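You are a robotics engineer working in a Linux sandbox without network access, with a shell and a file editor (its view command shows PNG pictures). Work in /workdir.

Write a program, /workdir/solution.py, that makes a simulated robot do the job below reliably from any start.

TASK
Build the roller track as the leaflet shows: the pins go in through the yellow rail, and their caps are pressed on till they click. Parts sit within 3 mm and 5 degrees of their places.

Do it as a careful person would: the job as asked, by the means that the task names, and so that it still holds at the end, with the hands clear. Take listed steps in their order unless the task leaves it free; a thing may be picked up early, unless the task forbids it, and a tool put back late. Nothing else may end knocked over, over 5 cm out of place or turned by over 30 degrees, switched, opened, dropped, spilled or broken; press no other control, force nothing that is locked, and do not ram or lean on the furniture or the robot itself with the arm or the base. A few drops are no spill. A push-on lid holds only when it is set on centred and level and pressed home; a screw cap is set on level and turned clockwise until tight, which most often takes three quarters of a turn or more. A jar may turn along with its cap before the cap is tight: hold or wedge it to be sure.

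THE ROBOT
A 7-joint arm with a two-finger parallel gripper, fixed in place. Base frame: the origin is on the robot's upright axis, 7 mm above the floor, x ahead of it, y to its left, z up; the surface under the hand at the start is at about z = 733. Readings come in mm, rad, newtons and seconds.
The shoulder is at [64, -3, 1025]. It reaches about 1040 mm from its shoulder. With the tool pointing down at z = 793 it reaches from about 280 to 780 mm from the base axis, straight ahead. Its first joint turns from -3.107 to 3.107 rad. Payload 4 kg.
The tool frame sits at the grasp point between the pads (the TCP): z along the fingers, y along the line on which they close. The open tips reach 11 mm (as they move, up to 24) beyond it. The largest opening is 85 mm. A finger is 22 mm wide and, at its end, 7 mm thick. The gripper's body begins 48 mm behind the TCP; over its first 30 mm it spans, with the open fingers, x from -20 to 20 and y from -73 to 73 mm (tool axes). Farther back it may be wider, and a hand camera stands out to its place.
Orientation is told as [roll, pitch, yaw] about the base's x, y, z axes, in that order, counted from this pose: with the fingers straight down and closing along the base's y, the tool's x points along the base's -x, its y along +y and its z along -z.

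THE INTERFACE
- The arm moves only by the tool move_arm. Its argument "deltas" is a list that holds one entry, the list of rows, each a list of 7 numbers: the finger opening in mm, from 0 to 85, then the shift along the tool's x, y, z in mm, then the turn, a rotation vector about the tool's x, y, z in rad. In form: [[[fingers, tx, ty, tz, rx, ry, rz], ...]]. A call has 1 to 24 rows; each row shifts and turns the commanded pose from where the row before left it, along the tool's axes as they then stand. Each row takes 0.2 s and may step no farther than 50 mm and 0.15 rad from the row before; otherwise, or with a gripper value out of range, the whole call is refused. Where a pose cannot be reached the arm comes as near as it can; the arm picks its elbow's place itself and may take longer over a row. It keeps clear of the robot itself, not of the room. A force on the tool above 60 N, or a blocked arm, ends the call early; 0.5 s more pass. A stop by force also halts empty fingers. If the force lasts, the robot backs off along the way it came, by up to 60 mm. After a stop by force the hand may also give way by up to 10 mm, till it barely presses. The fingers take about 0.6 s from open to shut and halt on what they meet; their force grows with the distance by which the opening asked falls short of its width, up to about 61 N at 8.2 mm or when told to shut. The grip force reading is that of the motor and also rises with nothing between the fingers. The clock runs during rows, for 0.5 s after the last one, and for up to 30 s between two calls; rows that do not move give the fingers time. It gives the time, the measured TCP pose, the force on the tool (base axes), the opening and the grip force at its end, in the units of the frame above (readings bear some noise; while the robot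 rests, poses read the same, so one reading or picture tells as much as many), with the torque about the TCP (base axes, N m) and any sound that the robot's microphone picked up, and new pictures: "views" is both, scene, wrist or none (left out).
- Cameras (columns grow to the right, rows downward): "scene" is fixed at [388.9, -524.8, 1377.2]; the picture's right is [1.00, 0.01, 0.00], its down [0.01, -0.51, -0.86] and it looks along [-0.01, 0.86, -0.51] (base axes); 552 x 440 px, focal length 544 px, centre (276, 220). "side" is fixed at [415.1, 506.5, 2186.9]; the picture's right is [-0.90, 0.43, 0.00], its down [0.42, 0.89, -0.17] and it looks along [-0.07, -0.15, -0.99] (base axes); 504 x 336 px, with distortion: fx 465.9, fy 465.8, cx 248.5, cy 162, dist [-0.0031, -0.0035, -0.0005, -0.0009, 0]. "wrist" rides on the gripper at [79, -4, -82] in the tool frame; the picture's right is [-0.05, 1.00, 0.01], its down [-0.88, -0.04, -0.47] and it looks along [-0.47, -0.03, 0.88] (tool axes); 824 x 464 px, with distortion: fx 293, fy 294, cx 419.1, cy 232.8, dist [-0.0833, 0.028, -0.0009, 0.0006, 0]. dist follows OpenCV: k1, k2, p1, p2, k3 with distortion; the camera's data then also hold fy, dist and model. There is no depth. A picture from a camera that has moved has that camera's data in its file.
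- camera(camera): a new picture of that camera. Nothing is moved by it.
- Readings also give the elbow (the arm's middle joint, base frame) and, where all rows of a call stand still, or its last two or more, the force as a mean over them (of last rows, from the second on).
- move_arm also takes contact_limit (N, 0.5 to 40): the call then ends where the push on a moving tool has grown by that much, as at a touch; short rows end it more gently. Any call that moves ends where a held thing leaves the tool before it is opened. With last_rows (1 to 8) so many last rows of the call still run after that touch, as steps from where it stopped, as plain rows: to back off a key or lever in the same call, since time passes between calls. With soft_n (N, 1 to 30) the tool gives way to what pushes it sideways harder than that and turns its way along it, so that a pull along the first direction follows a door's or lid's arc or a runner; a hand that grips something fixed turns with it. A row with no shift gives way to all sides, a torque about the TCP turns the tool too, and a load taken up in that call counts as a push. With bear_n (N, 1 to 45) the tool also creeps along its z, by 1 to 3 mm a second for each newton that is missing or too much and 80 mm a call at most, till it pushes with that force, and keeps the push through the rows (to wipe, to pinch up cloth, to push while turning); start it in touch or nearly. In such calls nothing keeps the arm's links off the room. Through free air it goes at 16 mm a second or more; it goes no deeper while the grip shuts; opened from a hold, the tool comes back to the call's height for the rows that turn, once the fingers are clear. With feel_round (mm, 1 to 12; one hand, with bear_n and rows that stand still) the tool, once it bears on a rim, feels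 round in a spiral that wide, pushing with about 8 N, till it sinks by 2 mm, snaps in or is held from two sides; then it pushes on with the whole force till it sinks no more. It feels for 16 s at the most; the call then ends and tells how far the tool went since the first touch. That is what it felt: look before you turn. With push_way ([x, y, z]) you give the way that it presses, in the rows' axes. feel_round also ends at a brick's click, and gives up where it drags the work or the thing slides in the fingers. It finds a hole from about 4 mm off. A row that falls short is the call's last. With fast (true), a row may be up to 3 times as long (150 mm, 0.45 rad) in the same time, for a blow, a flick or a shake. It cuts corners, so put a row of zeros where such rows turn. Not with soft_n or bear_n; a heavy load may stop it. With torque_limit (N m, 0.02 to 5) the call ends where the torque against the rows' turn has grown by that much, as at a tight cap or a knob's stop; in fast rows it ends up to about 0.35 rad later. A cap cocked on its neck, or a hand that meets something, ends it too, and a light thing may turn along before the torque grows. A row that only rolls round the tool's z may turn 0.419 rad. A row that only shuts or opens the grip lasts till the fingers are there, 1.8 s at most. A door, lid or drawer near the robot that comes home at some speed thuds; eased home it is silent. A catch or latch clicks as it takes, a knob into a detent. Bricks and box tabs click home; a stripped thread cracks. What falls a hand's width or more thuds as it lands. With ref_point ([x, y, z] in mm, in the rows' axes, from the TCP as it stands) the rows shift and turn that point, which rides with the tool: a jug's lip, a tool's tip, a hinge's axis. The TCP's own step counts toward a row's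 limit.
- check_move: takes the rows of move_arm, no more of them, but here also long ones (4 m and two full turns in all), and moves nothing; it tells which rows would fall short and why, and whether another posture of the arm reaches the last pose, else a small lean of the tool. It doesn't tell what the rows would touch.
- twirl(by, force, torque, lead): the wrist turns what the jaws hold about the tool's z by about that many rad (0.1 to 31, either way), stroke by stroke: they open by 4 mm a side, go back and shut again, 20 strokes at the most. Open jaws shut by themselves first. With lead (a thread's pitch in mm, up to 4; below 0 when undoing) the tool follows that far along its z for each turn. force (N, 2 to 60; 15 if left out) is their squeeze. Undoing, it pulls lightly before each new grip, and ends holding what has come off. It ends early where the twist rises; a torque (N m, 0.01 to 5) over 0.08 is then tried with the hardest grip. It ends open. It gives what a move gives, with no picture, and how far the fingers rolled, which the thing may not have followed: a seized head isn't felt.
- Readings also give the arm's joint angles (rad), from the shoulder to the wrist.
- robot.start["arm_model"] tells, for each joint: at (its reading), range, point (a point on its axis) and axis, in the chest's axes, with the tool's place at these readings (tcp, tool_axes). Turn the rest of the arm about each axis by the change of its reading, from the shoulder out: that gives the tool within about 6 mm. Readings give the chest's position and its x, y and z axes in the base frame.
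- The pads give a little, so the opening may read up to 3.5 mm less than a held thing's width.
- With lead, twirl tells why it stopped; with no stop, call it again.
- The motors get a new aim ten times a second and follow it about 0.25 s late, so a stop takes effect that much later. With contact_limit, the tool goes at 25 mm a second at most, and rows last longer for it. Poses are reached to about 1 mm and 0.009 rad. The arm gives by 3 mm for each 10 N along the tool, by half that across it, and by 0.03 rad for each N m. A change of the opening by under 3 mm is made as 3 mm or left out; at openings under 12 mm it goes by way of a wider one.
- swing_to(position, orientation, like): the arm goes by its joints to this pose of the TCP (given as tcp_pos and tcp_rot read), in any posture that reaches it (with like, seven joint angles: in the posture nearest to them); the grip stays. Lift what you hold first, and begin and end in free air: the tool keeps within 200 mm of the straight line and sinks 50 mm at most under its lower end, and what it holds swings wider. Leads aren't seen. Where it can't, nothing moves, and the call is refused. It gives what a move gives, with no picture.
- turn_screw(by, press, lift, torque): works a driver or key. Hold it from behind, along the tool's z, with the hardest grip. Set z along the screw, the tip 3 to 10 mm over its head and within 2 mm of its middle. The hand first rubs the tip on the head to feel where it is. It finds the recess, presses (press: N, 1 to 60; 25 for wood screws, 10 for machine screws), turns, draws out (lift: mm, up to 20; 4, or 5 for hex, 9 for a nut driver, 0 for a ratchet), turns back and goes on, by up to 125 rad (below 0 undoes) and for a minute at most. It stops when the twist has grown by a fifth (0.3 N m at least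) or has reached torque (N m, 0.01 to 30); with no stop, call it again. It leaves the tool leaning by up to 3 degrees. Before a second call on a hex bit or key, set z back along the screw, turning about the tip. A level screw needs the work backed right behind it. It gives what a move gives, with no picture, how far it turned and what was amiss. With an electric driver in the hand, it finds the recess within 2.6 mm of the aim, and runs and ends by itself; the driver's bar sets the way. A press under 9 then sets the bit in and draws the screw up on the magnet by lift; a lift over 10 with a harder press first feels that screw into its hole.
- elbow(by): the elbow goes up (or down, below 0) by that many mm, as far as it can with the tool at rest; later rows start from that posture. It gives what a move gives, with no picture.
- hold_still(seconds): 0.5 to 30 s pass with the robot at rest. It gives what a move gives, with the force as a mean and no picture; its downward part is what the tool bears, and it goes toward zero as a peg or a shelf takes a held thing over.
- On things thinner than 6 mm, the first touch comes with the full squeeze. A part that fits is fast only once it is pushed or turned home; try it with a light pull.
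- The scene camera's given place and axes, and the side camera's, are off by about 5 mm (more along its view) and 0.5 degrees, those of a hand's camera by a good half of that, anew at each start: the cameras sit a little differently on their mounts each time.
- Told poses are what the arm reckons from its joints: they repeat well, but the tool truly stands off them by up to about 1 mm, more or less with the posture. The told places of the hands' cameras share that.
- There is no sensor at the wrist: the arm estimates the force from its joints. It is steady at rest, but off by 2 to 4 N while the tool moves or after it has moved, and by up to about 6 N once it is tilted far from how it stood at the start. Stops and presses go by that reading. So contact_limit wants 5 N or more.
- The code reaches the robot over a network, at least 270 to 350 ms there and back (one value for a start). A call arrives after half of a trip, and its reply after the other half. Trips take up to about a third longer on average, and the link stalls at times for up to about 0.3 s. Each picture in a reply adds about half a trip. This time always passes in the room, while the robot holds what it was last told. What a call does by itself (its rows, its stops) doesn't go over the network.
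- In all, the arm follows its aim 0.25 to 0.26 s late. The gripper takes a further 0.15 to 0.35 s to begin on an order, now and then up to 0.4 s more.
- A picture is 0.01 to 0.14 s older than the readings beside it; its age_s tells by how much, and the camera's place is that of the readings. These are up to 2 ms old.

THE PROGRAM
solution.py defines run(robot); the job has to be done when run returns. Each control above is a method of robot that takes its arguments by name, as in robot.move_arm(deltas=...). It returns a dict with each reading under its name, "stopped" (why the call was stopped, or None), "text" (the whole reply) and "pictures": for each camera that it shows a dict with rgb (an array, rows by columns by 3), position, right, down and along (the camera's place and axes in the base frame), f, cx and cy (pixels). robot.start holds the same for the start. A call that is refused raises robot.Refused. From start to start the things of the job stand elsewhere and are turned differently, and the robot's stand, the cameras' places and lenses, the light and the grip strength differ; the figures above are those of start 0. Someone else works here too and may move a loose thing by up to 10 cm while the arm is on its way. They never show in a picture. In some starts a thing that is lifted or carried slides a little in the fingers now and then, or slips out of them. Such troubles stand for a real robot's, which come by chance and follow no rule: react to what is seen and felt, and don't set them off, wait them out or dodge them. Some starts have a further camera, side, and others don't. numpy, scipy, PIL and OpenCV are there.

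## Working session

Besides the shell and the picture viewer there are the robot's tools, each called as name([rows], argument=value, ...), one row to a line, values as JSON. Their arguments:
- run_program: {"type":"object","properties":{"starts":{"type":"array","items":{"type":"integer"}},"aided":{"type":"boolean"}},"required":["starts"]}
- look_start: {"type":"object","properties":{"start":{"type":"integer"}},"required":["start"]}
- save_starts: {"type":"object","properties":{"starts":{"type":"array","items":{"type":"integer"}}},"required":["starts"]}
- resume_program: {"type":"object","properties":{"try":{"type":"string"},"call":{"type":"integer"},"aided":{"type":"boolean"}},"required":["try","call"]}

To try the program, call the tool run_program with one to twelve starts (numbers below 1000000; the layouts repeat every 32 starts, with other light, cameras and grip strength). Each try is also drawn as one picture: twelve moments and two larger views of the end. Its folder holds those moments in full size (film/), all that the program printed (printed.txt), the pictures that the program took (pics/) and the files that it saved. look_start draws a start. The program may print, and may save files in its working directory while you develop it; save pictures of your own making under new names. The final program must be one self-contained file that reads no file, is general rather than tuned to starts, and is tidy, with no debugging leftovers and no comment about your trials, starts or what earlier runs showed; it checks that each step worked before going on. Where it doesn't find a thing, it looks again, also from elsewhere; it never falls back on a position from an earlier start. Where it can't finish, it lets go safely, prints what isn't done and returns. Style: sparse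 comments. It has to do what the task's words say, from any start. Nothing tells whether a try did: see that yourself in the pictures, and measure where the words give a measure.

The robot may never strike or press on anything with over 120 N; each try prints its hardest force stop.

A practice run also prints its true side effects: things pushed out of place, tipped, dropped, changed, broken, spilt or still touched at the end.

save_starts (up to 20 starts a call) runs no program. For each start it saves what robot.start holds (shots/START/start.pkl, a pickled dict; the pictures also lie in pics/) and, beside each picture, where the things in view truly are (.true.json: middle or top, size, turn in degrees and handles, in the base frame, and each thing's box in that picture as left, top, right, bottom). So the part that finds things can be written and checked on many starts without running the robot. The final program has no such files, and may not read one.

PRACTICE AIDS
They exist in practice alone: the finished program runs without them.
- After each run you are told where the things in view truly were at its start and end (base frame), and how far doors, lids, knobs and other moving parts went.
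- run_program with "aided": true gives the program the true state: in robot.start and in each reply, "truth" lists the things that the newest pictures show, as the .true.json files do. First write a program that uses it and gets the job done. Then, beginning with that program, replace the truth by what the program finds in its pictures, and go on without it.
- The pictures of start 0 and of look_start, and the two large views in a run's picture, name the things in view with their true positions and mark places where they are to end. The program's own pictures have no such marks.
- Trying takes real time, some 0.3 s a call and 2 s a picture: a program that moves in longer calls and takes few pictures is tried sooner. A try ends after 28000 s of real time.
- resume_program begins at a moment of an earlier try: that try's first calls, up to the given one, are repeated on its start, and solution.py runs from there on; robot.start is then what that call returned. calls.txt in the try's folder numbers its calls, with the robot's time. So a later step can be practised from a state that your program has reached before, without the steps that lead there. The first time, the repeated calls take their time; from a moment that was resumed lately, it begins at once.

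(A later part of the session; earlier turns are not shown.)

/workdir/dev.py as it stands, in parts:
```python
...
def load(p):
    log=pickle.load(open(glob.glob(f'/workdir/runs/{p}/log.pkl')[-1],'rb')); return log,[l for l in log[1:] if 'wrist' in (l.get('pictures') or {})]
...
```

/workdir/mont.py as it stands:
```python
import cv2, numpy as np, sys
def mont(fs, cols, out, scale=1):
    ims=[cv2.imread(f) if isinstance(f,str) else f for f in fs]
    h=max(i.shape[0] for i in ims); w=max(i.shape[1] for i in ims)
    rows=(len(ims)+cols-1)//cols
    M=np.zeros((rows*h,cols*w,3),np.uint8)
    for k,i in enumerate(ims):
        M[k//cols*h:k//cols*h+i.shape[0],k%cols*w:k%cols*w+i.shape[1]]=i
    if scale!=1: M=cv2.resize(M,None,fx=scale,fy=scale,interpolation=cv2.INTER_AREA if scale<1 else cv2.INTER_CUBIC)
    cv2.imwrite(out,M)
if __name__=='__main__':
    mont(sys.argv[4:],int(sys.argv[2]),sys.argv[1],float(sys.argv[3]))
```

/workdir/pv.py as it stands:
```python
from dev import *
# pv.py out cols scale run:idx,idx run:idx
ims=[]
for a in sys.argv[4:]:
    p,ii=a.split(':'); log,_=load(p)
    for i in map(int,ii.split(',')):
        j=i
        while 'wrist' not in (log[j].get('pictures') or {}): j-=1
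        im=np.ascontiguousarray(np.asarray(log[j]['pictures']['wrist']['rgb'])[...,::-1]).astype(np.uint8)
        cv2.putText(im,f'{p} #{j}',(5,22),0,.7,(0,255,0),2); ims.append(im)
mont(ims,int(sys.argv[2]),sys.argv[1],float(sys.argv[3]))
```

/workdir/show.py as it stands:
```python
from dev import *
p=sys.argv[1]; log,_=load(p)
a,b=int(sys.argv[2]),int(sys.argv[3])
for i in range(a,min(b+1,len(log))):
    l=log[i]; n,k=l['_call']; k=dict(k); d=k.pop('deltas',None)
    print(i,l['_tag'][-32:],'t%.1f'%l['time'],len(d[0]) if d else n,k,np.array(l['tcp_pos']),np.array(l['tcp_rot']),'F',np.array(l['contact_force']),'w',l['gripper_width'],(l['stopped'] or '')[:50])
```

run_program(starts=[136,143,129,133,134,159,153,132], aided=true)

```text
start 136: the program ran to its end; ended at 1406 s after 683 calls; force stops 0; side effects: none; picture: runs/034_start136/film.png
truly, at the start (base frame, mm): roller middle [288.0, 452.0, 767.0], turned 62.0 degrees; axle pin middle [763.0, 26.0, 760.0], turned -76.0 degrees; roller middle [318.0, 506.0, 767.0], turned -118.0 degrees; axle pin middle [774.0, 76.0, 760.0], turned -12.0 degrees; roller middle [347.0, 560.0, 767.0], turned 67.0 degrees; axle pin middle [785.0, 127.0, 760.0], turned -12.0 degrees; roller middle [376.0, 615.0, 767.0], turned -118.0 degrees; axle pin middle [796.0, 178.0, 760.0], turned -14.0 degrees; axle cap middle [404.0, 334.0, 764.0], turned -56.0 degrees; axle cap middle [425.0, 381.0, 764.0], turned -22.0 degrees; axle cap middle [445.0, 428.0, 764.0], turned -115.0 degrees; axle cap middle [466.0, 476.0, 764.0], turned -115.0 degrees; pin board middle [772.0, 103.0, 744.0], turned -12.0 degrees
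truly, at the end (base frame, mm): roller middle [637.0, 366.0, 776.0], turned 48.0 degrees; axle pin middle [639.0, 364.0, 777.0], turned -132.0 degrees; roller middle [599.0, 325.0, 776.0], turned 47.0 degrees; axle pin middle [602.0, 323.0, 777.0], turned 47.0 degrees; roller middle [562.0, 283.0, 776.0], turned 48.0 degrees; axle pin middle [564.0, 281.0, 777.0], turned 48.0 degrees; roller middle [524.0, 242.0, 776.0], turned -132.0 degrees; axle pin middle [526.0, 240.0, 777.0], turned 48.0 degrees; axle cap middle [597.0, 402.0, 777.0], turned 50.0 degrees; axle cap middle [560.0, 361.0, 777.0], turned 48.0 degrees; axle cap middle [522.0, 319.0, 777.0], turned 48.0 degrees; axle cap middle [627.0, 324.0, 748.0], turned -152.0 degrees; cap board middle [482.0, 444.0, 745.0], turned -28.0 degrees; pin board middle [772.0, 103.0, 744.0], turned -12.0 degrees; leaflet middle [788.0, 531.0, 855.0], turned -29.0 degrees; roller board middle [332.0, 533.0, 746.0], turned -29.0 degrees
Setback: the part slipped out of the fingers
Setback: the part slipped out of the fingers
Setback: the part slipped out of the fingers
Setback: the fingers met something beside the cap
Setback: the fingers met something beside the cap
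Setback: the fingers met something beside the cap
Setback: the fingers met something beside the cap
Setback: the fingers met something beside the cap
Setback: the hand has no room with the part held like this
Setback: the part slipped out of the fingers
Not finished, as no loose cap can be found within reach. Still to be fitted: 0 rollers, 0 pins, 1 caps.
calls 684 pics 208 time 1405.8 cpu 99

start 143: the program ran to its end; ended at 1425 s after 683 calls; force stops 0; side effects: none; picture: runs/034_start143/film.png
truly, at the start (base frame, mm): roller middle [647.0, 109.0, 775.0], turned 150.0 degrees; axle pin middle [175.0, 563.0, 768.0], turned -66.0 degrees; roller middle [679.0, 159.0, 775.0], turned 57.0 degrees; axle pin middle [220.0, 584.0, 768.0], turned -66.0 degrees; roller middle [711.0, 209.0, 775.0], turned -123.0 degrees; axle pin middle [265.0, 604.0, 768.0], turned -66.0 degrees; roller middle [743.0, 259.0, 775.0], turned 57.0 degrees; axle pin middle [311.0, 625.0, 768.0], turned -66.0 degrees; axle cap middle [205.0, 394.0, 773.0], turned 13.0 degrees; axle cap middle [255.0, 405.0, 773.0], turned 13.0 degrees; axle cap middle [305.0, 416.0, 773.0], turned -100.0 degrees; axle cap middle [355.0, 427.0, 773.0], turned 13.0 degrees; cap board middle [280.0, 411.0, 754.0], turned -77.0 degrees; pin board middle [240.0, 601.0, 752.0], turned -66.0 degrees
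truly, at the end (base frame, mm): roller middle [507.0, 405.0, 783.0], turned 47.0 degrees; axle pin middle [509.0, 403.0, 784.0], turned 47.0 degrees; roller middle [470.0, 366.0, 783.0], turned 47.0 degrees; axle pin middle [472.0, 364.0, 784.0], turned 47.0 degrees; roller middle [433.0, 326.0, 783.0], turned 46.0 degrees; axle pin middle [435.0, 325.0, 784.0], turned 46.0 degrees; roller middle [396.0, 287.0, 783.0], turned 46.0 degrees; axle pin middle [398.0, 285.0, 784.0], turned 46.0 degrees; axle cap middle [359.0, 323.0, 784.0], turned 46.0 degrees; axle cap middle [469.0, 440.0, 784.0], turned 47.0 degrees; axle cap middle [433.0, 401.0, 784.0], turned 47.0 degrees; axle cap middle [396.0, 362.0, 784.0], turned 46.0 degrees; cap board middle [280.0, 411.0, 754.0], turned -77.0 degrees; leaflet middle [644.0, 590.0, 867.0], turned -62.0 degrees; pin board middle [240.0, 602.0, 752.0], turned -65.0 degrees; roller board middle [696.0, 185.0, 754.0], turned -33.0 degrees
Setback: the part slipped out of the fingers
Setback: the part slipped out of the fingers
Setback: the part slipped out of the fingers
Setback: the part slipped out of the fingers
Setback: the fingers met something beside the cap
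Setback: the fingers met something beside the cap
Setback: the fingers met something beside the cap
Setback: the part slipped out of the fingers
The track is built: four rollers, four pins, and four caps that clicked.
calls 684 pics 196 time 1424.8 cpu 79

start 129: the program ran to its end; ended at 1207 s after 578 calls; force stops 0; side effects: none; picture: runs/034_start129/film.png
truly, at the start (base frame, mm): roller middle [684.0, -14.0, 782.0], turned 58.0 degrees; axle pin middle [290.0, 399.0, 775.0], turned -65.0 degrees; roller middle [716.0, 36.0, 782.0], turned 147.0 degrees; axle pin middle [331.0, 428.0, 775.0], turned -46.0 degrees; roller middle [749.0, 86.0, 782.0], turned 147.0 degrees; axle pin middle [373.0, 457.0, 775.0], turned -65.0 degrees; roller middle [782.0, 136.0, 782.0], turned -124.0 degrees; axle pin middle [414.0, 485.0, 775.0], turned -46.0 degrees; axle cap middle [418.0, 283.0, 781.0], turned -84.0 degrees; axle cap middle [448.0, 317.0, 781.0], turned -134.0 degrees; axle cap middle [479.0, 351.0, 781.0], turned -138.0 degrees; axle cap middle [509.0, 385.0, 781.0], turned 158.0 degrees; cap board middle [464.0, 334.0, 761.0], turned -42.0 degrees; pin board middle [347.0, 449.0, 759.0], turned -55.0 degrees
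truly, at the end (base frame, mm): roller middle [670.0, 274.0, 791.0], turned 41.0 degrees; axle pin middle [672.0, 272.0, 791.0], turned 41.0 degrees; roller middle [629.0, 238.0, 791.0], turned 41.0 degrees; axle pin middle [550.0, 164.0, 791.0], turned 41.0 degrees; roller middle [588.0, 203.0, 791.0], turned 41.0 degrees; axle pin middle [590.0, 201.0, 791.0], turned 41.0 degrees; roller middle [548.0, 167.0, 791.0], turned 41.0 degrees; axle pin middle [631.0, 236.0, 791.0], turned 41.0 degrees; axle cap middle [635.0, 313.0, 791.0], turned -140.0 degrees; axle cap middle [554.0, 242.0, 791.0], turned 42.0 degrees; axle cap middle [514.0, 206.0, 791.0], turned 43.0 degrees; axle cap middle [594.0, 278.0, 791.0], turned -139.0 degrees; cap board middle [463.0, 333.0, 761.0], turned -42.0 degrees; roller board middle [732.0, 56.0, 761.0], turned -34.0 degrees; leaflet middle [815.0, 434.0, 874.0], turned -40.0 degrees; pin board middle [347.0, 448.0, 759.0], turned -55.0 degrees
Setback: the part slipped out of the fingers
Setback: the part slipped out of the fingers
Setback: the part slipped out of the fingers
Setback: the part slipped out of the fingers
Setback: the part slipped out of the fingers
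The track is built: four rollers, four pins, and four caps that clicked.
calls 579 pics 171 time 1206.2 cpu 60

start 133: the program ran to its end; ended at 622 s after 326 calls; force stops 0; side effects: none; picture: runs/034_start133/film.png
truly, at the start (base frame, mm): roller middle [716.0, -77.0, 768.0], turned 71.0 degrees; axle pin middle [255.0, 429.0, 761.0], turned -38.0 degrees; roller middle [736.0, -19.0, 768.0], turned -109.0 degrees; axle pin middle [297.0, 462.0, 761.0], turned -126.0 degrees; roller middle [756.0, 39.0, 768.0], turned 71.0 degrees; axle pin middle [318.0, 510.0, 761.0], turned -38.0 degrees; roller middle [776.0, 97.0, 768.0], turned -109.0 degrees; axle pin middle [350.0, 551.0, 761.0], turned -38.0 degrees; axle cap middle [342.0, 334.0, 768.0], turned 60.0 degrees; axle cap middle [368.0, 377.0, 768.0], turned 60.0 degrees; axle cap middle [394.0, 419.0, 768.0], turned 61.0 degrees; axle cap middle [420.0, 462.0, 768.0], turned 61.0 degrees; pin board middle [296.0, 495.0, 744.0], turned -38.0 degrees; cap board middle [381.0, 398.0, 747.0], turned -31.0 degrees
truly, at the end (base frame, mm): roller middle [602.0, 290.0, 776.0], turned -137.0 degrees; axle pin middle [255.0, 429.0, 761.0], turned -38.0 degrees; roller middle [562.0, 252.0, 776.0], turned -137.0 degrees; axle pin middle [297.0, 462.0, 761.0], turned -126.0 degrees; roller middle [521.0, 214.0, 776.0], turned -137.0 degrees; axle pin middle [318.0, 510.0, 761.0], turned -38.0 degrees; roller middle [466.0, 182.0, 754.0], turned -59.0 degrees; axle pin middle [350.0, 551.0, 761.0], turned -38.0 degrees; axle cap middle [342.0, 334.0, 768.0], turned 60.0 degrees; axle cap middle [368.0, 377.0, 768.0], turned 60.0 degrees; axle cap middle [394.0, 419.0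, 768.0], turned 61.0 degrees; axle cap middle [420.0, 462.0, 768.0], turned 61.0 degrees; cap board middle [381.0, 398.0, 747.0], turned -31.0 degrees; leaflet middle [720.0, 437.0, 856.0], turned -49.0 degrees; roller board middle [746.0, 10.0, 746.0], turned -19.0 degrees; pin board middle [296.0, 495.0, 744.0], turned -38.0 degrees
Setback: the part slipped out of the fingers
Setback: the part slipped out of the fingers
Setback: the fingers met something beside the roller
Setback: the fingers met something beside the roller
Setback: stopped in row 4: the force on the tool changed by as much as was asked; the commanded pose now lies on the row's line, as far along as the tool got
Setback: the fingers met something beside the roller
Setback: the fingers met something beside the roller
Setback: stopped in row 4: the force on the tool changed by as much as was asked; the commanded pose now lies on the row's line, as far along as the tool got
Setback: the fingers met something beside the roller
Setback: the fingers met something beside the roller
Setback: the fingers met something beside the roller
Not finished, as the fingers met something beside the roller. Still to be fitted: 1 rollers, 4 pins, 4 caps.
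calls 327 pics 102 time 622.0 cpu 27

start 134: the program ran to its end; ended at 1610 s after 786 calls; force stops 0; side effects: track cap was dropped, not set down; picture: runs/034_start134/film.png
truly, at the start (base frame, mm): roller middle [188.0, 351.0, 770.0], turned 94.0 degrees; axle pin middle [615.0, -162.0, 763.0], turned -75.0 degrees; roller middle [242.0, 376.0, 770.0], turned 26.0 degrees; axle pin middle [660.0, -141.0, 763.0], turned -56.0 degrees; roller middle [296.0, 401.0, 770.0], turned -161.0 degrees; axle pin middle [705.0, -121.0, 763.0], turned -75.0 degrees; roller middle [349.0, 427.0, 770.0], turned -155.0 degrees; axle pin middle [751.0, -100.0, 763.0], turned -56.0 degrees; axle cap middle [346.0, 228.0, 767.0], turned -129.0 degrees; axle cap middle [376.0, 267.0, 767.0], turned -127.0 degrees; axle cap middle [406.0, 306.0, 767.0], turned -129.0 degrees; axle cap middle [436.0, 344.0, 767.0], turned -129.0 degrees; pin board middle [679.0, -124.0, 747.0], turned -66.0 degrees
truly, at the end (base frame, mm): roller middle [598.0, 205.0, 778.0], turned 39.0 degrees; axle pin middle [558.0, 170.0, 779.0], turned 39.0 degrees; roller middle [473.0, 104.0, 778.0], turned -141.0 degrees; axle pin middle [474.0, 102.0, 779.0], turned -141.0 degrees; roller middle [514.0, 138.0, 778.0], turned -141.0 degrees; axle pin middle [516.0, 136.0, 779.0], turned 39.0 degrees; roller middle [556.0, 172.0, 778.0], turned -141.0 degrees; axle pin middle [600.0, 203.0, 779.0], turned 39.0 degrees; axle cap middle [565.0, 245.0, 779.0], turned 39.0 degrees; axle cap middle [378.0, 265.0, 767.0], turned -129.0 degrees; axle cap middle [692.0, -95.0, 758.0], turned -57.0 degrees; axle cap middle [439.0, 341.0, 767.0], turned -129.0 degrees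; cap board middle [393.0, 284.0, 749.0], turned -39.0 degrees; leaflet middle [736.0, 358.0, 877.0], turned -47.0 degrees; roller board middle [270.0, 391.0, 749.0], turned -64.0 degrees; pin board middle [682.0, -124.0, 747.0], turned -64.0 degrees
Setback: the part slipped out of the fingers
Setback: the part slipped out of the fingers
Setback: the part slipped out of the fingers
Setback: the part slipped out of the fingers
Setback: the hand has no room with the part held like this
Setback: the fingers met something beside the cap
Setback: the fingers met something beside the cap
Setback: the fingers met something beside the cap
Setback: the fingers met something beside the cap
Setback: the part slipped out of the fingers
Setback: the hand has no room with the part held like this
Setback: the fingers met something beside the cap
Setback: the part slipped out of the fingers
Setback: out of reach, approached as far as the arm can
Setback: the hand has no room with the part held like this
Setback: the part slipped out of the fingers
Setback: the fingers met something beside the cap
Setback: the fingers met something beside the cap
Setback: the fingers met something beside the cap
Setback: the fingers met something beside the cap
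Not finished, as the fingers met something beside the cap. Still to be fitted: 0 rollers, 0 pins, 3 caps.
calls 787 pics 241 time 1609.8 cpu 109

start 159: the program ran to its end; ended at 1202 s after 575 calls; force stops 0; side effects: none; picture: runs/034_start159/film.png
truly, at the start (base frame, mm): roller middle [674.0, 28.0, 767.0], turned -111.0 degrees; axle pin middle [301.0, 462.0, 760.0], turned -32.0 degrees; roller middle [695.0, 83.0, 767.0], turned 156.0 degrees; axle pin middle [318.0, 509.0, 760.0], turned -32.0 degrees; roller middle [717.0, 138.0, 767.0], turned 156.0 degrees; axle pin middle [335.0, 556.0, 760.0], turned -8.0 degrees; roller middle [738.0, 194.0, 767.0], turned 72.0 degrees; axle pin middle [352.0, 603.0, 760.0], turned -8.0 degrees; axle cap middle [338.0, 308.0, 767.0], turned 36.0 degrees; axle cap middle [376.0, 340.0, 767.0], turned 36.0 degrees; axle cap middle [414.0, 371.0, 767.0], turned 155.0 degrees; axle cap middle [452.0, 403.0, 767.0], turned 36.0 degrees; cap board middle [395.0, 355.0, 747.0], turned -50.0 degrees; pin board middle [320.0, 535.0, 744.0], turned -20.0 degrees
truly, at the end (base frame, mm): roller middle [606.0, 382.0, 775.0], turned -132.0 degrees; axle pin middle [608.0, 380.0, 776.0], turned 48.0 degrees; roller middle [499.0, 262.0, 775.0], turned 48.0 degrees; axle pin middle [501.0, 260.0, 776.0], turned 48.0 degrees; roller middle [535.0, 302.0, 775.0], turned 48.0 degrees; axle pin middle [537.0, 300.0, 776.0], turned 48.0 degrees; roller middle [570.0, 342.0, 775.0], turned 48.0 degrees; axle pin middle [573.0, 340.0, 776.0], turned 48.0 degrees; axle cap middle [532.0, 376.0, 776.0], turned -132.0 degrees; axle cap middle [461.0, 296.0, 776.0], turned -132.0 degrees;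 axle cap middle [496.0, 337.0, 776.0], turned 48.0 degrees; axle cap middle [568.0, 416.0, 776.0], turned -132.0 degrees; cap board middle [395.0, 355.0, 747.0], turned -50.0 degrees; leaflet middle [729.0, 533.0, 856.0], turned -60.0 degrees; roller board middle [714.0, 103.0, 746.0], turned -25.0 degrees; pin board middle [319.0, 535.0, 744.0], turned -20.0 degrees
Setback: the part slipped out of the fingers
Setback: the part slipped out of the fingers
Setback: the part slipped out of the fingers
Setback: the part slipped out of the fingers
The track is built: four rollers, four pins, and four caps that clicked.
calls 576 pics 167 time 1201.7 cpu 81

start 153: the program ran to its end; ended at 1016 s after 501 calls; force stops 0; side effects: none; picture: runs/034_start153/film.png
truly, at the start (base frame, mm): roller middle [601.0, 130.0, 774.0], turned 135.0 degrees; axle pin middle [241.0, 507.0, 760.0], turned 133.0 degrees; roller middle [645.0, 172.0, 774.0], turned -139.0 degrees; axle pin middle [298.0, 548.0, 767.0], turned -30.0 degrees; roller middle [689.0, 214.0, 774.0], turned 44.0 degrees; axle pin middle [334.0, 585.0, 767.0], turned -63.0 degrees; roller middle [733.0, 257.0, 774.0], turned 135.0 degrees; axle pin middle [370.0, 621.0, 767.0], turned -52.0 degrees; axle cap middle [373.0, 417.0, 773.0], turned 135.0 degrees; axle cap middle [409.0, 453.0, 773.0], turned 149.0 degrees; axle cap middle [446.0, 490.0, 773.0], turned 135.0 degrees; axle cap middle [482.0, 527.0, 773.0], turned 135.0 degrees
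truly, at the end (base frame, mm): roller middle [552.0, 377.0, 783.0], turned 46.0 degrees; axle pin middle [478.0, 295.0, 784.0], turned -134.0 degrees; roller middle [514.0, 337.0, 783.0], turned 47.0 degrees; axle pin middle [554.0, 375.0, 784.0], turned 46.0 degrees; roller middle [476.0, 297.0, 783.0], turned 46.0 degrees; axle pin middle [516.0, 335.0, 784.0], turned 47.0 degrees; roller middle [438.0, 257.0, 783.0], turned 47.0 degrees; axle pin middle [441.0, 255.0, 784.0], turned 47.0 degrees; axle cap middle [514.0, 414.0, 784.0], turned 47.0 degrees; axle cap middle [476.0, 374.0, 784.0], turned 47.0 degrees; axle cap middle [438.0, 334.0, 784.0], turned 46.0 degrees; axle cap middle [400.0, 293.0, 784.0], turned 46.0 degrees; cap board middle [428.0, 472.0, 753.0], turned -45.0 degrees; roller board middle [667.0, 193.0, 753.0], turned -46.0 degrees; pin board middle [309.0, 573.0, 751.0], turned -45.0 degrees; leaflet middle [780.0, 463.0, 863.0], turned -43.0 degrees
Setback: the fingers met something beside the pin
Setback: the part slipped out of the fingers
The track is built: four rollers, four pins, and four caps that clicked.
calls 502 pics 129 time 1015.8 cpu 50

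start 132: the program ran to its end; ended at 1986 s after 931 calls; force stops 0; side effects: none; picture: runs/034_start132/film.png
truly, at the start (base frame, mm): roller middle [210.0, 417.0, 781.0], turned 50.0 degrees; axle pin middle [627.0, 161.0, 774.0], turned -62.0 degrees; roller middle [250.0, 460.0, 781.0], turned 50.0 degrees; axle pin middle [671.0, 184.0, 774.0], turned -62.0 degrees; roller middle [291.0, 503.0, 781.0], turned 50.0 degrees; axle pin middle [715.0, 207.0, 774.0], turned -62.0 degrees; roller middle [332.0, 545.0, 781.0], turned 50.0 degrees; axle pin middle [759.0, 230.0, 774.0], turned -62.0 degrees; axle cap middle [350.0, 336.0, 781.0], turned -113.0 degrees; axle cap middle [369.0, 378.0, 781.0], turned -113.0 degrees; axle cap middle [387.0, 419.0, 781.0], turned -113.0 degrees; axle cap middle [406.0, 461.0, 781.0], turned -113.0 degrees; pin board middle [690.0, 202.0, 759.0], turned -62.0 degrees; cap board middle [378.0, 398.0, 761.0], turned -24.0 degrees
truly, at the end (base frame, mm): roller middle [550.0, 352.0, 790.0], turned 47.0 degrees; axle pin middle [553.0, 350.0, 790.0], turned 47.0 degrees; roller middle [514.0, 314.0, 790.0], turned 47.0 degrees; axle pin middle [479.0, 272.0, 790.0], turned -133.0 degrees; roller middle [477.0, 275.0, 790.0], turned 47.0 degrees; axle pin middle [516.0, 312.0, 790.0], turned 47.0 degrees; roller middle [441.0, 236.0, 790.0], turned -133.0 degrees; axle pin middle [443.0, 234.0, 790.0], turned 47.0 degrees; axle cap middle [408.0, 280.0, 762.0], turned 151.0 degrees; axle cap middle [513.0, 387.0, 790.0], turned 47.0 degrees; axle cap middle [487.0, 413.0, 767.0], turned 152.0 degrees; axle cap middle [477.0, 349.0, 790.0], turned 47.0 degrees; cap board middle [455.0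, 378.0, 761.0], turned -43.0 degrees; roller board middle [271.0, 481.0, 761.0], turned -44.0 degrees; pin board middle [694.0, 197.0, 759.0], turned -61.0 degrees; leaflet middle [704.0, 564.0, 873.0], turned -42.0 degrees
Setback: the part slipped out of the fingers
Setback: the fingers met something beside the roller
Setback: the fingers met something beside the roller
Setback: the fingers met something beside the roller
Setback: the part slipped out of the fingers
Setback: the part slipped out of the fingers
Setback: the part slipped out of the fingers
Setback: the pin is not felt at home
Setback: the fingers met something beside the pin
Setback: the cap did not click
Setback: the cap did not click
Setback: the cap cannot be fitted as it is held
Setback: the hand has no room with the part held like this
Setback: the part slipped out of the fingers
Setback: the part slipped out of the fingers
Setback: the fingers did not close on the cap
Setback: the fingers met something beside the cap
Setback: the fingers met something beside the cap
Setback: the fingers met something beside the cap
Setback: the fingers met something beside the cap
Setback: the fingers met something beside the cap
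Setback: the fingers met something beside the cap
Setback: the fingers met something beside the cap
Setback: the fingers met something beside the cap
Setback: the fingers met something beside the cap
Not finished, as the fingers met something beside the cap. Still to be fitted: 0 rollers, 0 pins, 2 caps.
calls 932 pics 262 time 1985.4 cpu 182
```

```bash
cd /workdir && cat > moved.py <<'E'
from dev import *
for r in sys.argv[1:]:
    log,_=load(r); last={}
    for i,l in enumerate(log):
        for t in l.get('truth') or []:
            if 'board' in t['name'] or 'leaf' in t['name']:
                c=np.array(t['centre'])
                if t['name'] in last and np.linalg.norm(c-last[t['name']][1])>6: print(r,t['name'],last[t['name']][0],i,last[t['name']][1],c,l['_tag'])
                last[t['name']]=(i,c)
E
python3 moved.py 034_start136 034_start132 034_start134; grep -h "pushed" runs/034_start136/notes.txt runs/034_start143/notes.txt | awk '{printf "%s %s; ",$1,$3}'; echo; grep -v "home \|  id\|guesses\|seen\|!!" runs/034_start132/notes.txt | sed -n '/not felt/,$p' | cut -c1-120 | head -48 | tail -36;  grep -B8 "not felt" runs/034_start132/notes.txt | cut -c1-120
```

```text
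034_start136 cap board 464 465 [435. 405. 745.] [440. 413. 745.] pick>close_on>settle>go
034_start136 cap board 465 466 [440. 413. 745.] [447. 423. 745.] pick>close_on
034_start136 cap board 482 483 [449. 425. 745.] [458. 429. 745.] pick>close_on
034_start136 cap board 495 496 [458. 430. 745.] [464. 429. 745.] pick>close_on>settle>go
034_start136 cap board 528 529 [471. 426. 745.] [476. 433. 745.] pick>close_on>settle>go
034_start136 cap board 529 530 [476. 433. 745.] [485. 444. 745.] pick>close_on
034_start132 cap board 44 45 [378. 398. 761.] [418. 372. 761.] lay_roller>travel
034_start132 pin board 315 316 [690. 202. 759.] [695. 195. 759.] insert_pin>push_pin_home
034_start132 cap board 796 797 [424. 372. 761.] [431. 375. 761.] pick>close_on
034_start132 cap board 828 829 [434. 374. 761.] [440. 377. 761.] pick>close_on
#185 12.23; #187 -0.71; #221 12.00; #223 -0.65; #257 12.57; #259 -0.24; #291 12.53; #293 0.07; #390 -0.35; #162 5.39; #164 0.28; #195 12.19; #197 0.19; #228 0.04; #262 0.17; #617 0.17; 
#538 grip 20.70 20.92 58.70 [0.13 0.19 -0.22] [-0.45 -0.85 -0.09]
#543 hold pin [0.21 0.14 0.11] -0.01 <624,253,804.5 y137 s-4 @0.85 err[1.8 -0.18 -0.51]> 20.70
#547 pin in 14.44 (0 0) [2.6 1.5 -1.7]
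#548 pin in 100.61 () [-0.06 0.36 -1.8]
#555 pushed 0.20 [0.81 -6.4 -1.6]
#571 pick cap <625,166,767.2 y27 s0 @0.75 err[-0.44 0.81 -1.8]> 0.75
#571 grasp [27.3 -0.00 -0.42] 0
#574 grip 19.90 20.92 58.60 [0.17 -0.17 0.14] [-1.3 -1.5 -1.2]
#580 hold cap [-0.03 0.17 -0.06] -0.11 <498,400,813.5 y317 s-0 @0.84 err[-1.0 0.09 -1.5]> 19.90
#584 rests [0.46 -0.46 -3.3] [-1.1 1.5 1.9]
#585 level [-0.21 -0.24 -2.7] [-0.80 -1.6 -0.61]
#588 SETBACK the cap did not click
#593 pushed 0.30 [-0.19 -8.1 -1.4]
#598 hold cap [-0.02 -0.00 2.4] -3.83 <499,400,816.0 y317 s-4 @0.75 err[-1.2 -0.21 -1.0]> 19.90
#602 rests [0.28 0.09 -3.2] [-2.8 1.5 -1.7]
#603 level [0.43 0.55 -3.3] [-2.2 -0.39 -1.1]
#606 SETBACK the cap did not click
#611 pushed 0.36 [1.6 -8.4 -2.2]
#616 hold cap [-0.32 0.09 -0.21] -2.02 <499,400,813.2 y317 s-2 @0.85 err[-1.4 -0.49 -1.8]> 19.90
#616 SETBACK the cap cannot be fitted as it is held
#624 put back <669,189,770.0 y208 s-0 @0.00 err[-1.1 -0.92 -1.0]> [0.00 0.00]
#635 pick cap <666,187,767.2 y30 s0 @0.69 err[-0.48 0.95 -1.8]> 0.71
#635 grasp [-150.3 0.00 0.42] 0
#638 grip 19.90 20.92 58.40 [0.13 0.38 -0.51] [0.10 -1.1 0.62]
#643 hold cap [0.13 0.14 0.96] 4.44 <499,400,814.0 y317 s4 @0.74 err[-0.61 -0.63 -1.0]> 19.90
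#648 rests [-0.03 0.63 -0.03] [-2.6 0.52 3.3]
#649 level [0.33 0.15 -0.75] [-4.0 1.8 6.0]
#651 round 11.00 now [0.67 -1.8 0.77] gap 3.33 [-21.0 1.7 6.6] 19.90 
#652 round 11.82 now [0.75 -3.4 0.78] gap 1.60 [-23.0 2.3 5.8] 19.90 
#653 round 12.64 now [0.83 -4.4 0.26] gap 0.60 [-24.9 -0.17 4.8] 19.90 SNAP
#670 pick cap <394,428,753.9 y181 s89 @0.81 err[-0.23 0.14 -1.1]> 0.83
#670 grasp [-13.1 0.00 43.0] 0
#674 grip 20.70 20.92 58.60 [0.10 -0.07 0.32] [-1.3 -0.30 1.1]
#676 SETBACK the hand has no room with the part held like this
#681 DROP (put_back travel) [659.7 258.0 854.9]
#681 SETBACK the part slipped out of the fingers
#457 home roller 0 [0.16 0.78 0.00] 0.69
#457 guesses cap ((0.32 [407.8 353.8]) (0.43 [404.5 414.9]) (0.31 [393.8 426.7]) (0.42 [381.8 437.8]) (0.30 [435.8 388.7
#463    id 0.28 <436,390,775.9 y51 s-21 @0.54 err[0.23 0.07 -3.1]> True
#463 seen cap [407.8 353.8 779.9] (<409,351,778.6 y325 s0 @0.69 err[-0.52 0.17 -2.4]> <436,390,775.9 y51 s-21 @0.54 err[
#465 pick cap <409,351,779.7 y145 s0 @0.70 err[0.39 0.07 -1.3]> 0.80
#465 grasp [-35.0 0.00 0.19] 0
#471 grip 20.70 20.92 58.30 [0.22 0.01 -0.11] [-1.9 -2.7 1.1]
#479 pushed -6.52 [-2.3 -0.58 -0.45]
#481 SETBACK the pin is not felt at home
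```

```bash
cd /workdir && grep "frame\|DROP\|pick \|hold " runs/034_start132/notes.txt | cut -c1-120 | head -24; python3 pv.py v/a.png 2 0.75 034_start132:571,580,598,643; grep "met\|pick pin\|grasp" runs/034_start153/notes.txt | sed -n 5,16p | cut -c1-120
```

```text
#17 frame [495.7 293.6 790.4 0.82 0.95 1.1 0.44 -0.12 -0.00 0.00 0.00] 0.89
#38 pick roller <209,417,780.4 y136 s0 @0.74 err[0.47 0.35 -0.55]> 0.64
#47 DROP (lay_roller travel) [340.1 422.3 855.1]
#77 pick roller <377,405,765.6 y137 s-7 @0.74 err[-0.10 0.53 -0.39]> 0.80
#94 pick roller <377,404,765.6 y137 s-7 @0.74 err[-0.21 0.51 -0.35]> 0.80
#108 pick roller <377,405,765.3 y137 s-9 @0.67 err[-0.15 0.54 -0.70]> 0.69
#125 pick roller <377,405,765.6 y137 s-7 @0.73 err[-0.29 0.38 -0.40]> 0.79
#133 hold roller [-0.06 0.49 -0.23] 0.37 <550,352,832.5 y137 s0 @0.82 err[-0.14 -0.20 -0.53]> 31.90
#147 pick roller <250,460,780.5 y136 s0 @0.77 err[-0.18 0.30 -0.47]> 0.79
#158 hold roller [0.09 -0.26 0.15] 0.21 <514,313,832.6 y137 s0 @0.80 err[0.05 -0.00 -0.42]> 31.90
#173 pick roller <291,502,780.3 y136 s1 @0.78 err[0.21 0.06 -0.67]> 0.74
#181 hold roller [0.12 -0.09 0.14] -0.18 <478,274,832.1 y137 s0 @0.82 err[-0.40 0.26 -0.94]> 31.90
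#184 DROP (lay_roller settle) [478.4 273.1 830.4]
#215 pick roller <331,545,780.9 y137 s-1 @0.74 err[0.72 0.14 -0.14]> 0.73
#223 hold roller [0.19 0.34 0.29] 0.52 <441,235,831.8 y137 s1 @0.78 err[0.44 -0.15 -0.15]> 31.90
#243 pick pin <627,162,773.8 y118 s0 @0.72 err[0.66 -0.24 -0.19]> 0.71
#251 hold pin [0.24 0.06 0.36] 0.27 <624,253,805.8 y137 s-4 @0.87 err[1.6 -0.21 -0.21]> 20.70
#255 DROP (insert_pin push_to) [655.6 251.8 811.6]
#286 pick pin <671,185,773.9 y118 s0 @0.77 err[0.68 -0.11 -0.12]> 0.81
#295 hold pin [0.37 0.37 0.36] 0.14 <624,253,805.3 y137 s-4 @0.87 err[1.7 -0.00 -0.74]> 20.70
#328 pick pin <720,202,773.6 y120 s0 @0.67 err[0.87 -0.13 -0.37]> 0.66
#336 hold pin [0.36 0.35 0.49] 0.33 <587,214,804.6 y137 s-4 @0.89 err[1.6 -0.25 -0.38]> 20.30
#342 DROP (insert_pin push_to) [612.9 219.6 806.5]
#367 pick pin <576,255,784.6 y137 s8 @0.74 err[1.2 0.11 0.56]> 0.80
#143 pick pin <298,549,767.4 y135 s0 @0.79 err[0.45 -0.76 0.36]> 0.83
#143 grasp [135.2 0.00 -20.2] 0
#173 pick pin <334,585,767.5 y135 s0 @0.76 err[-0.04 -0.53 0.55]> 0.78
#173 grasp [135.2 0.00 -20.1] 0
#208 pick pin <241,506,759.8 y133 s-2 @0.74 err[-0.27 -0.45 -0.15]> 0.71
#208 grasp [133.1 -0.00 -17.7] 0
#213 SETBACK the fingers met something beside the pin
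#228 pick pin <126,435,748.4 y107 s-2 @0.70 err[0.25 -0.41 0.35]> 0.73
#228 grasp [106.9 0.00 2.2] 0
#252 pick pin <334,585,767.3 y134 s0 @0.77 err[0.15 -0.17 0.26]> 0.81
#252 grasp [134.4 0.00 -20.1] 0
#285 pick pin <370,622,767.2 y135 s0 @0.79 err[0.62 -0.98 0.23]> 0.93
```

View /workdir/v/a.png

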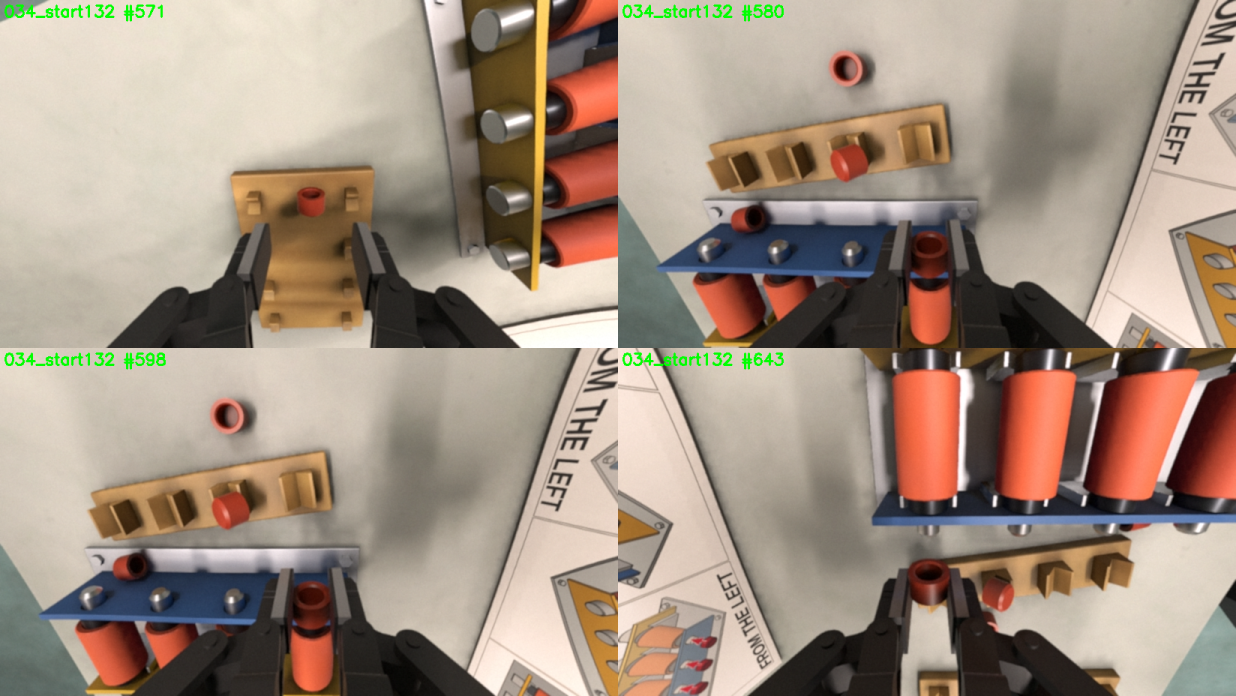

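```bash
cd /workdir && python3 show.py 034_start153 208 214 | cut -c1-190; grep "^#2[01][0-9] " runs/034_start153/notes.txt | cut -c1-200; python3 pv.py v/a.png 2 0.75 034_start153:208,215; cat dev.py; cat holds.py | head -30
```

```text
208 pick>travel>go t409.0 2 {'contact_limit': 15, 'views': 'wrist'} [293.3 449.4 829.3] [-0.   -0.31  2.32] F [1.1 0.1 2.5] w 46.1 
209 pick>close_on>settle>go t411.4 4 {'contact_limit': 15} [287.1 456.2 802.5] [-0.   -0.31  2.32] F [ 1.4 -0.4  3. ] w 30.0 
210 pick>close_on t413.4 1 {'contact_limit': 8} [283.1 461.8 781.2] [-0.   -0.31  2.32] F [2.3 0.6 5.2] w 30.5 
211 pick>close_on>jaws t415.4 3 {} [282.6 461.9 782.7] [ 0.   -0.31  2.32] F [ 1.8 -0.1  6.6] w 21.6 
212 pick>jaws t417.8 3 {} [282.9 462.3 782.8] [ 0.   -0.31  2.32] F [0.3 0.1 0.9] w 29.5 
213 pick t419.4 4 {} [293.5 450.1 830.3] [-0.   -0.31  2.32] F [0.8 0.1 1.1] w 29.5 
214 ck>find>look_over>travel>rise>go t421.3 1 {} [293.2 449.8 846.2] [ 0.   -0.31  2.32] F [ 1.2 -0.2  1. ] w 79.9 
#206 seen pin [241.3 507.5 759.9] (<241,506,759.8 y133 s-2 @0.76 err[-0.28 -0.48 -0.16]>)
#208 pick pin <241,506,759.8 y133 s-2 @0.74 err[-0.27 -0.45 -0.15]> 0.71
#208 grasp [133.1 -0.00 -17.7] 0
#211 grip 21.60 21.75 50.90 [-0.73 -0.63 -3.5] [2.0 -0.12 6.2]
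#213 SETBACK the fingers met something beside the pin
import glob, pickle, json, os, sys, time
import numpy as np, cv2
np.set_printoptions(suppress=True,precision=2,linewidth=200)
for _f in sorted(glob.glob('/workdir/src/*.py')): exec(compile(open(_f).read(),_f,'exec'))
from mont import mont
def bgr(v): return np.clip(v.rgb[...,::-1],0,255).astype(np.uint8).copy()
def draw(v,items,k=2,crop=None,mask=False):
    im=bgr(v)
    if mask:
        im=(255*(im/255.)**.6).astype(np.uint8)
    im=cv2.resize(im,None,fx=k,fy=k,interpolation=cv2.INTER_CUBIC)
    if mask:
        cs,_=cv2.findContours(cv2.resize(1-v.free,None,fx=k,fy=k,interpolation=cv2.INTER_NEAREST),cv2.RETR_LIST,cv2.CHAIN_APPROX_NONE); cv2.drawContours(im,cs,-1,(255,0,255),1)
    for model,x in items:
        P,T,ok=model(x,v,True); uv=v.project(P); ok=ok&v.sees(uv)
        for q in uv[ok]: cv2.circle(im,tuple((((q+.5)*k-.5)*16).round().astype(int)),14,(0,255,0),-1,cv2.LINE_AA,4)
    if crop is not None:
        c,h,w=crop; c=np.array(c)*k
        im=cv2.getRectSubPix(im,(int(2*w*k),int(2*h*k)),(float(round(c[0]))-.5,float(round(c[1]))-.5))
    return im
def load(p):
    log=pickle.load(open(glob.glob(f'/workdir/runs/{p}/log.pkl')[-1],'rb')); return log,[l for l in log[1:] if 'wrist' in (l.get('pictures') or {})]
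def truth(log):
    T={}
    for l in log:
        for t in l.get('truth',[]): T[t['name'],tuple(t['centre'])]=t
    return list(T.values())
NAMES={'roller':'roller','pin':'axle pin','cap':'axle cap'}
def dataset():
    cal=pickle.load(open('/workdir/cal.pkl','rb'))
    for p,x in cal.items():
        log,R=load(p); yield p,log,[View(r,mount=x[5:]) for r in R],Frame(x)
def calib(p):
    log,_=load(p)
    f=f'/workdir/runs/{p}/cal.npy'
    if not os.path.exists(f):
        V=[View(l) for l in log[1:] if 'find_frame' in l['_tag'] and 'wrist' in (l.get('pictures') or {})][-7:]
        fr=spot_frames(V[0],V[0].tcp,300)[0]
        x=np.r_[fit_edges(frame_model(),V[:1],fr.x,(10,10,15,.08,0),shade=rail_shade)[0],np.zeros(6)]
        for _ in range(2): x,s=fit_edges(frame_model(),V,x,(5,5,8,.03,.04,3,3,3,.006,.006,.006),shade=rail_shade)
        np.save(f,x)
    x=np.load(f); return log,Frame(x),x[5:]
import re
KINDS={'roller':ROLLER,'pin':PIN,'cap':CAP}
def looks(p):
    log,fr,m=calib(p)
    for line in open(f'/workdir/runs/{p}/notes.txt'):
        g=re.match(r'#(\d+) seen (\w+) \[([^\]]*)\]',line)
        if g:
            i=int(g[1]); R=[l for l in log[1:i+1] if 'wrist' in (l.get('pictures') or {})][-3:]
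            T={tuple(t['centre']):t for r in R for t in r.get('truth',[]) if t['name']==NAMES[g[2]]}
            yield i,KINDS[g[2]],np.array(g[3].split(),float),[View(r,mount=m) for r in R],fr,list(T.values())

def drawp(v,parts,**k): return draw(v,[(p.kind.model,p) for p in parts],**k)
# holds.py RUN: replay and record every check_hold input
import sys,pickle,numpy as np
for run in sys.argv[1:]:
    log=pickle.load(open(f'/workdir/runs/{run}/log.pkl','rb'))
    src=open(f'/workdir/runs/{run}/solution.py').read().split('import pickle, traceback')[0]
    G={'note':lambda *a:None,'print':lambda *a:None}; exec(compile(src,'sol','exec'),G)
    class Fake:
        class Refused(Exception): pass
        start=log[0]; n=0
        def __getattr__(s,name):
            def f(**k):
                s.n+=1; assert log[s.n]['_call'][0]==name,(s.n,name)
                return log[s.n]
            return f
    r=Fake(); out=[]; old=G['Job'].check_hold
    def new(self,*a,**k):
        self.arm.look(); h=self.held()
        out.append((run,r.n,h.kind.name,np.r_[h.middle,h.yaw,h.slope,h.scale],self.frame.x,self.arm.mount,log[r.n]))
        return old(self,*a,**k)
    G['Job'].check_hold=new
    try: G['run'](r)
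    except Exception as e: print(run,repr(e))
    pickle.dump(out,open(f'/workdir/runs/{run}/holds.pkl','wb')); print(run,len(out))
```

View /workdir/v/a.png

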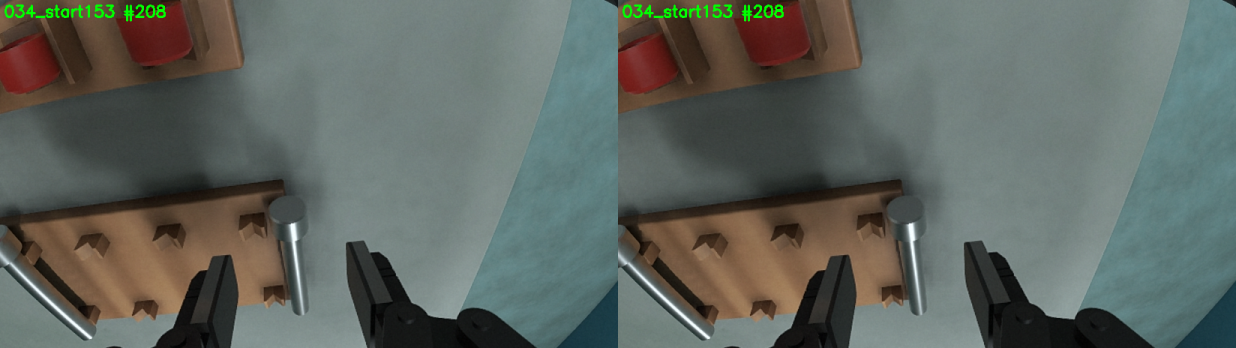

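```bash
cd /workdir && ls && wc -l src/*.py
```

```text
aimerr.py
body.py
build.py
cal.pkl
camlib.py
common0.py
dev.py
dropper.py
ed.py
holds.py
joints.py
lib0.py
logger.py
mont.py
moved.py
o1.txt
paths.py
pics
pv.py
resume.py
rs.sh
runs
shots
show.py
solution.py
spot.pkl
src
src_v1
src_v2
src_v4
start0
state.py
summ.py
t1.py
t10.py
t11.py
t12.py
t13.py
t14.py
t15.py
t16.py
t2.py
t3.py
t4.py
t5.py
t6.py
t7.py
t8.py
t9.py
v
widths.py
x1.py
x2.py
x3.py
x4.py
  217 src/a_base.py
  145 src/b_frame.py
  233 src/c_parts.py
   50 src/c_tall.py
  165 src/d_arm.py
  707 src/e_job.py
 1517 total
```

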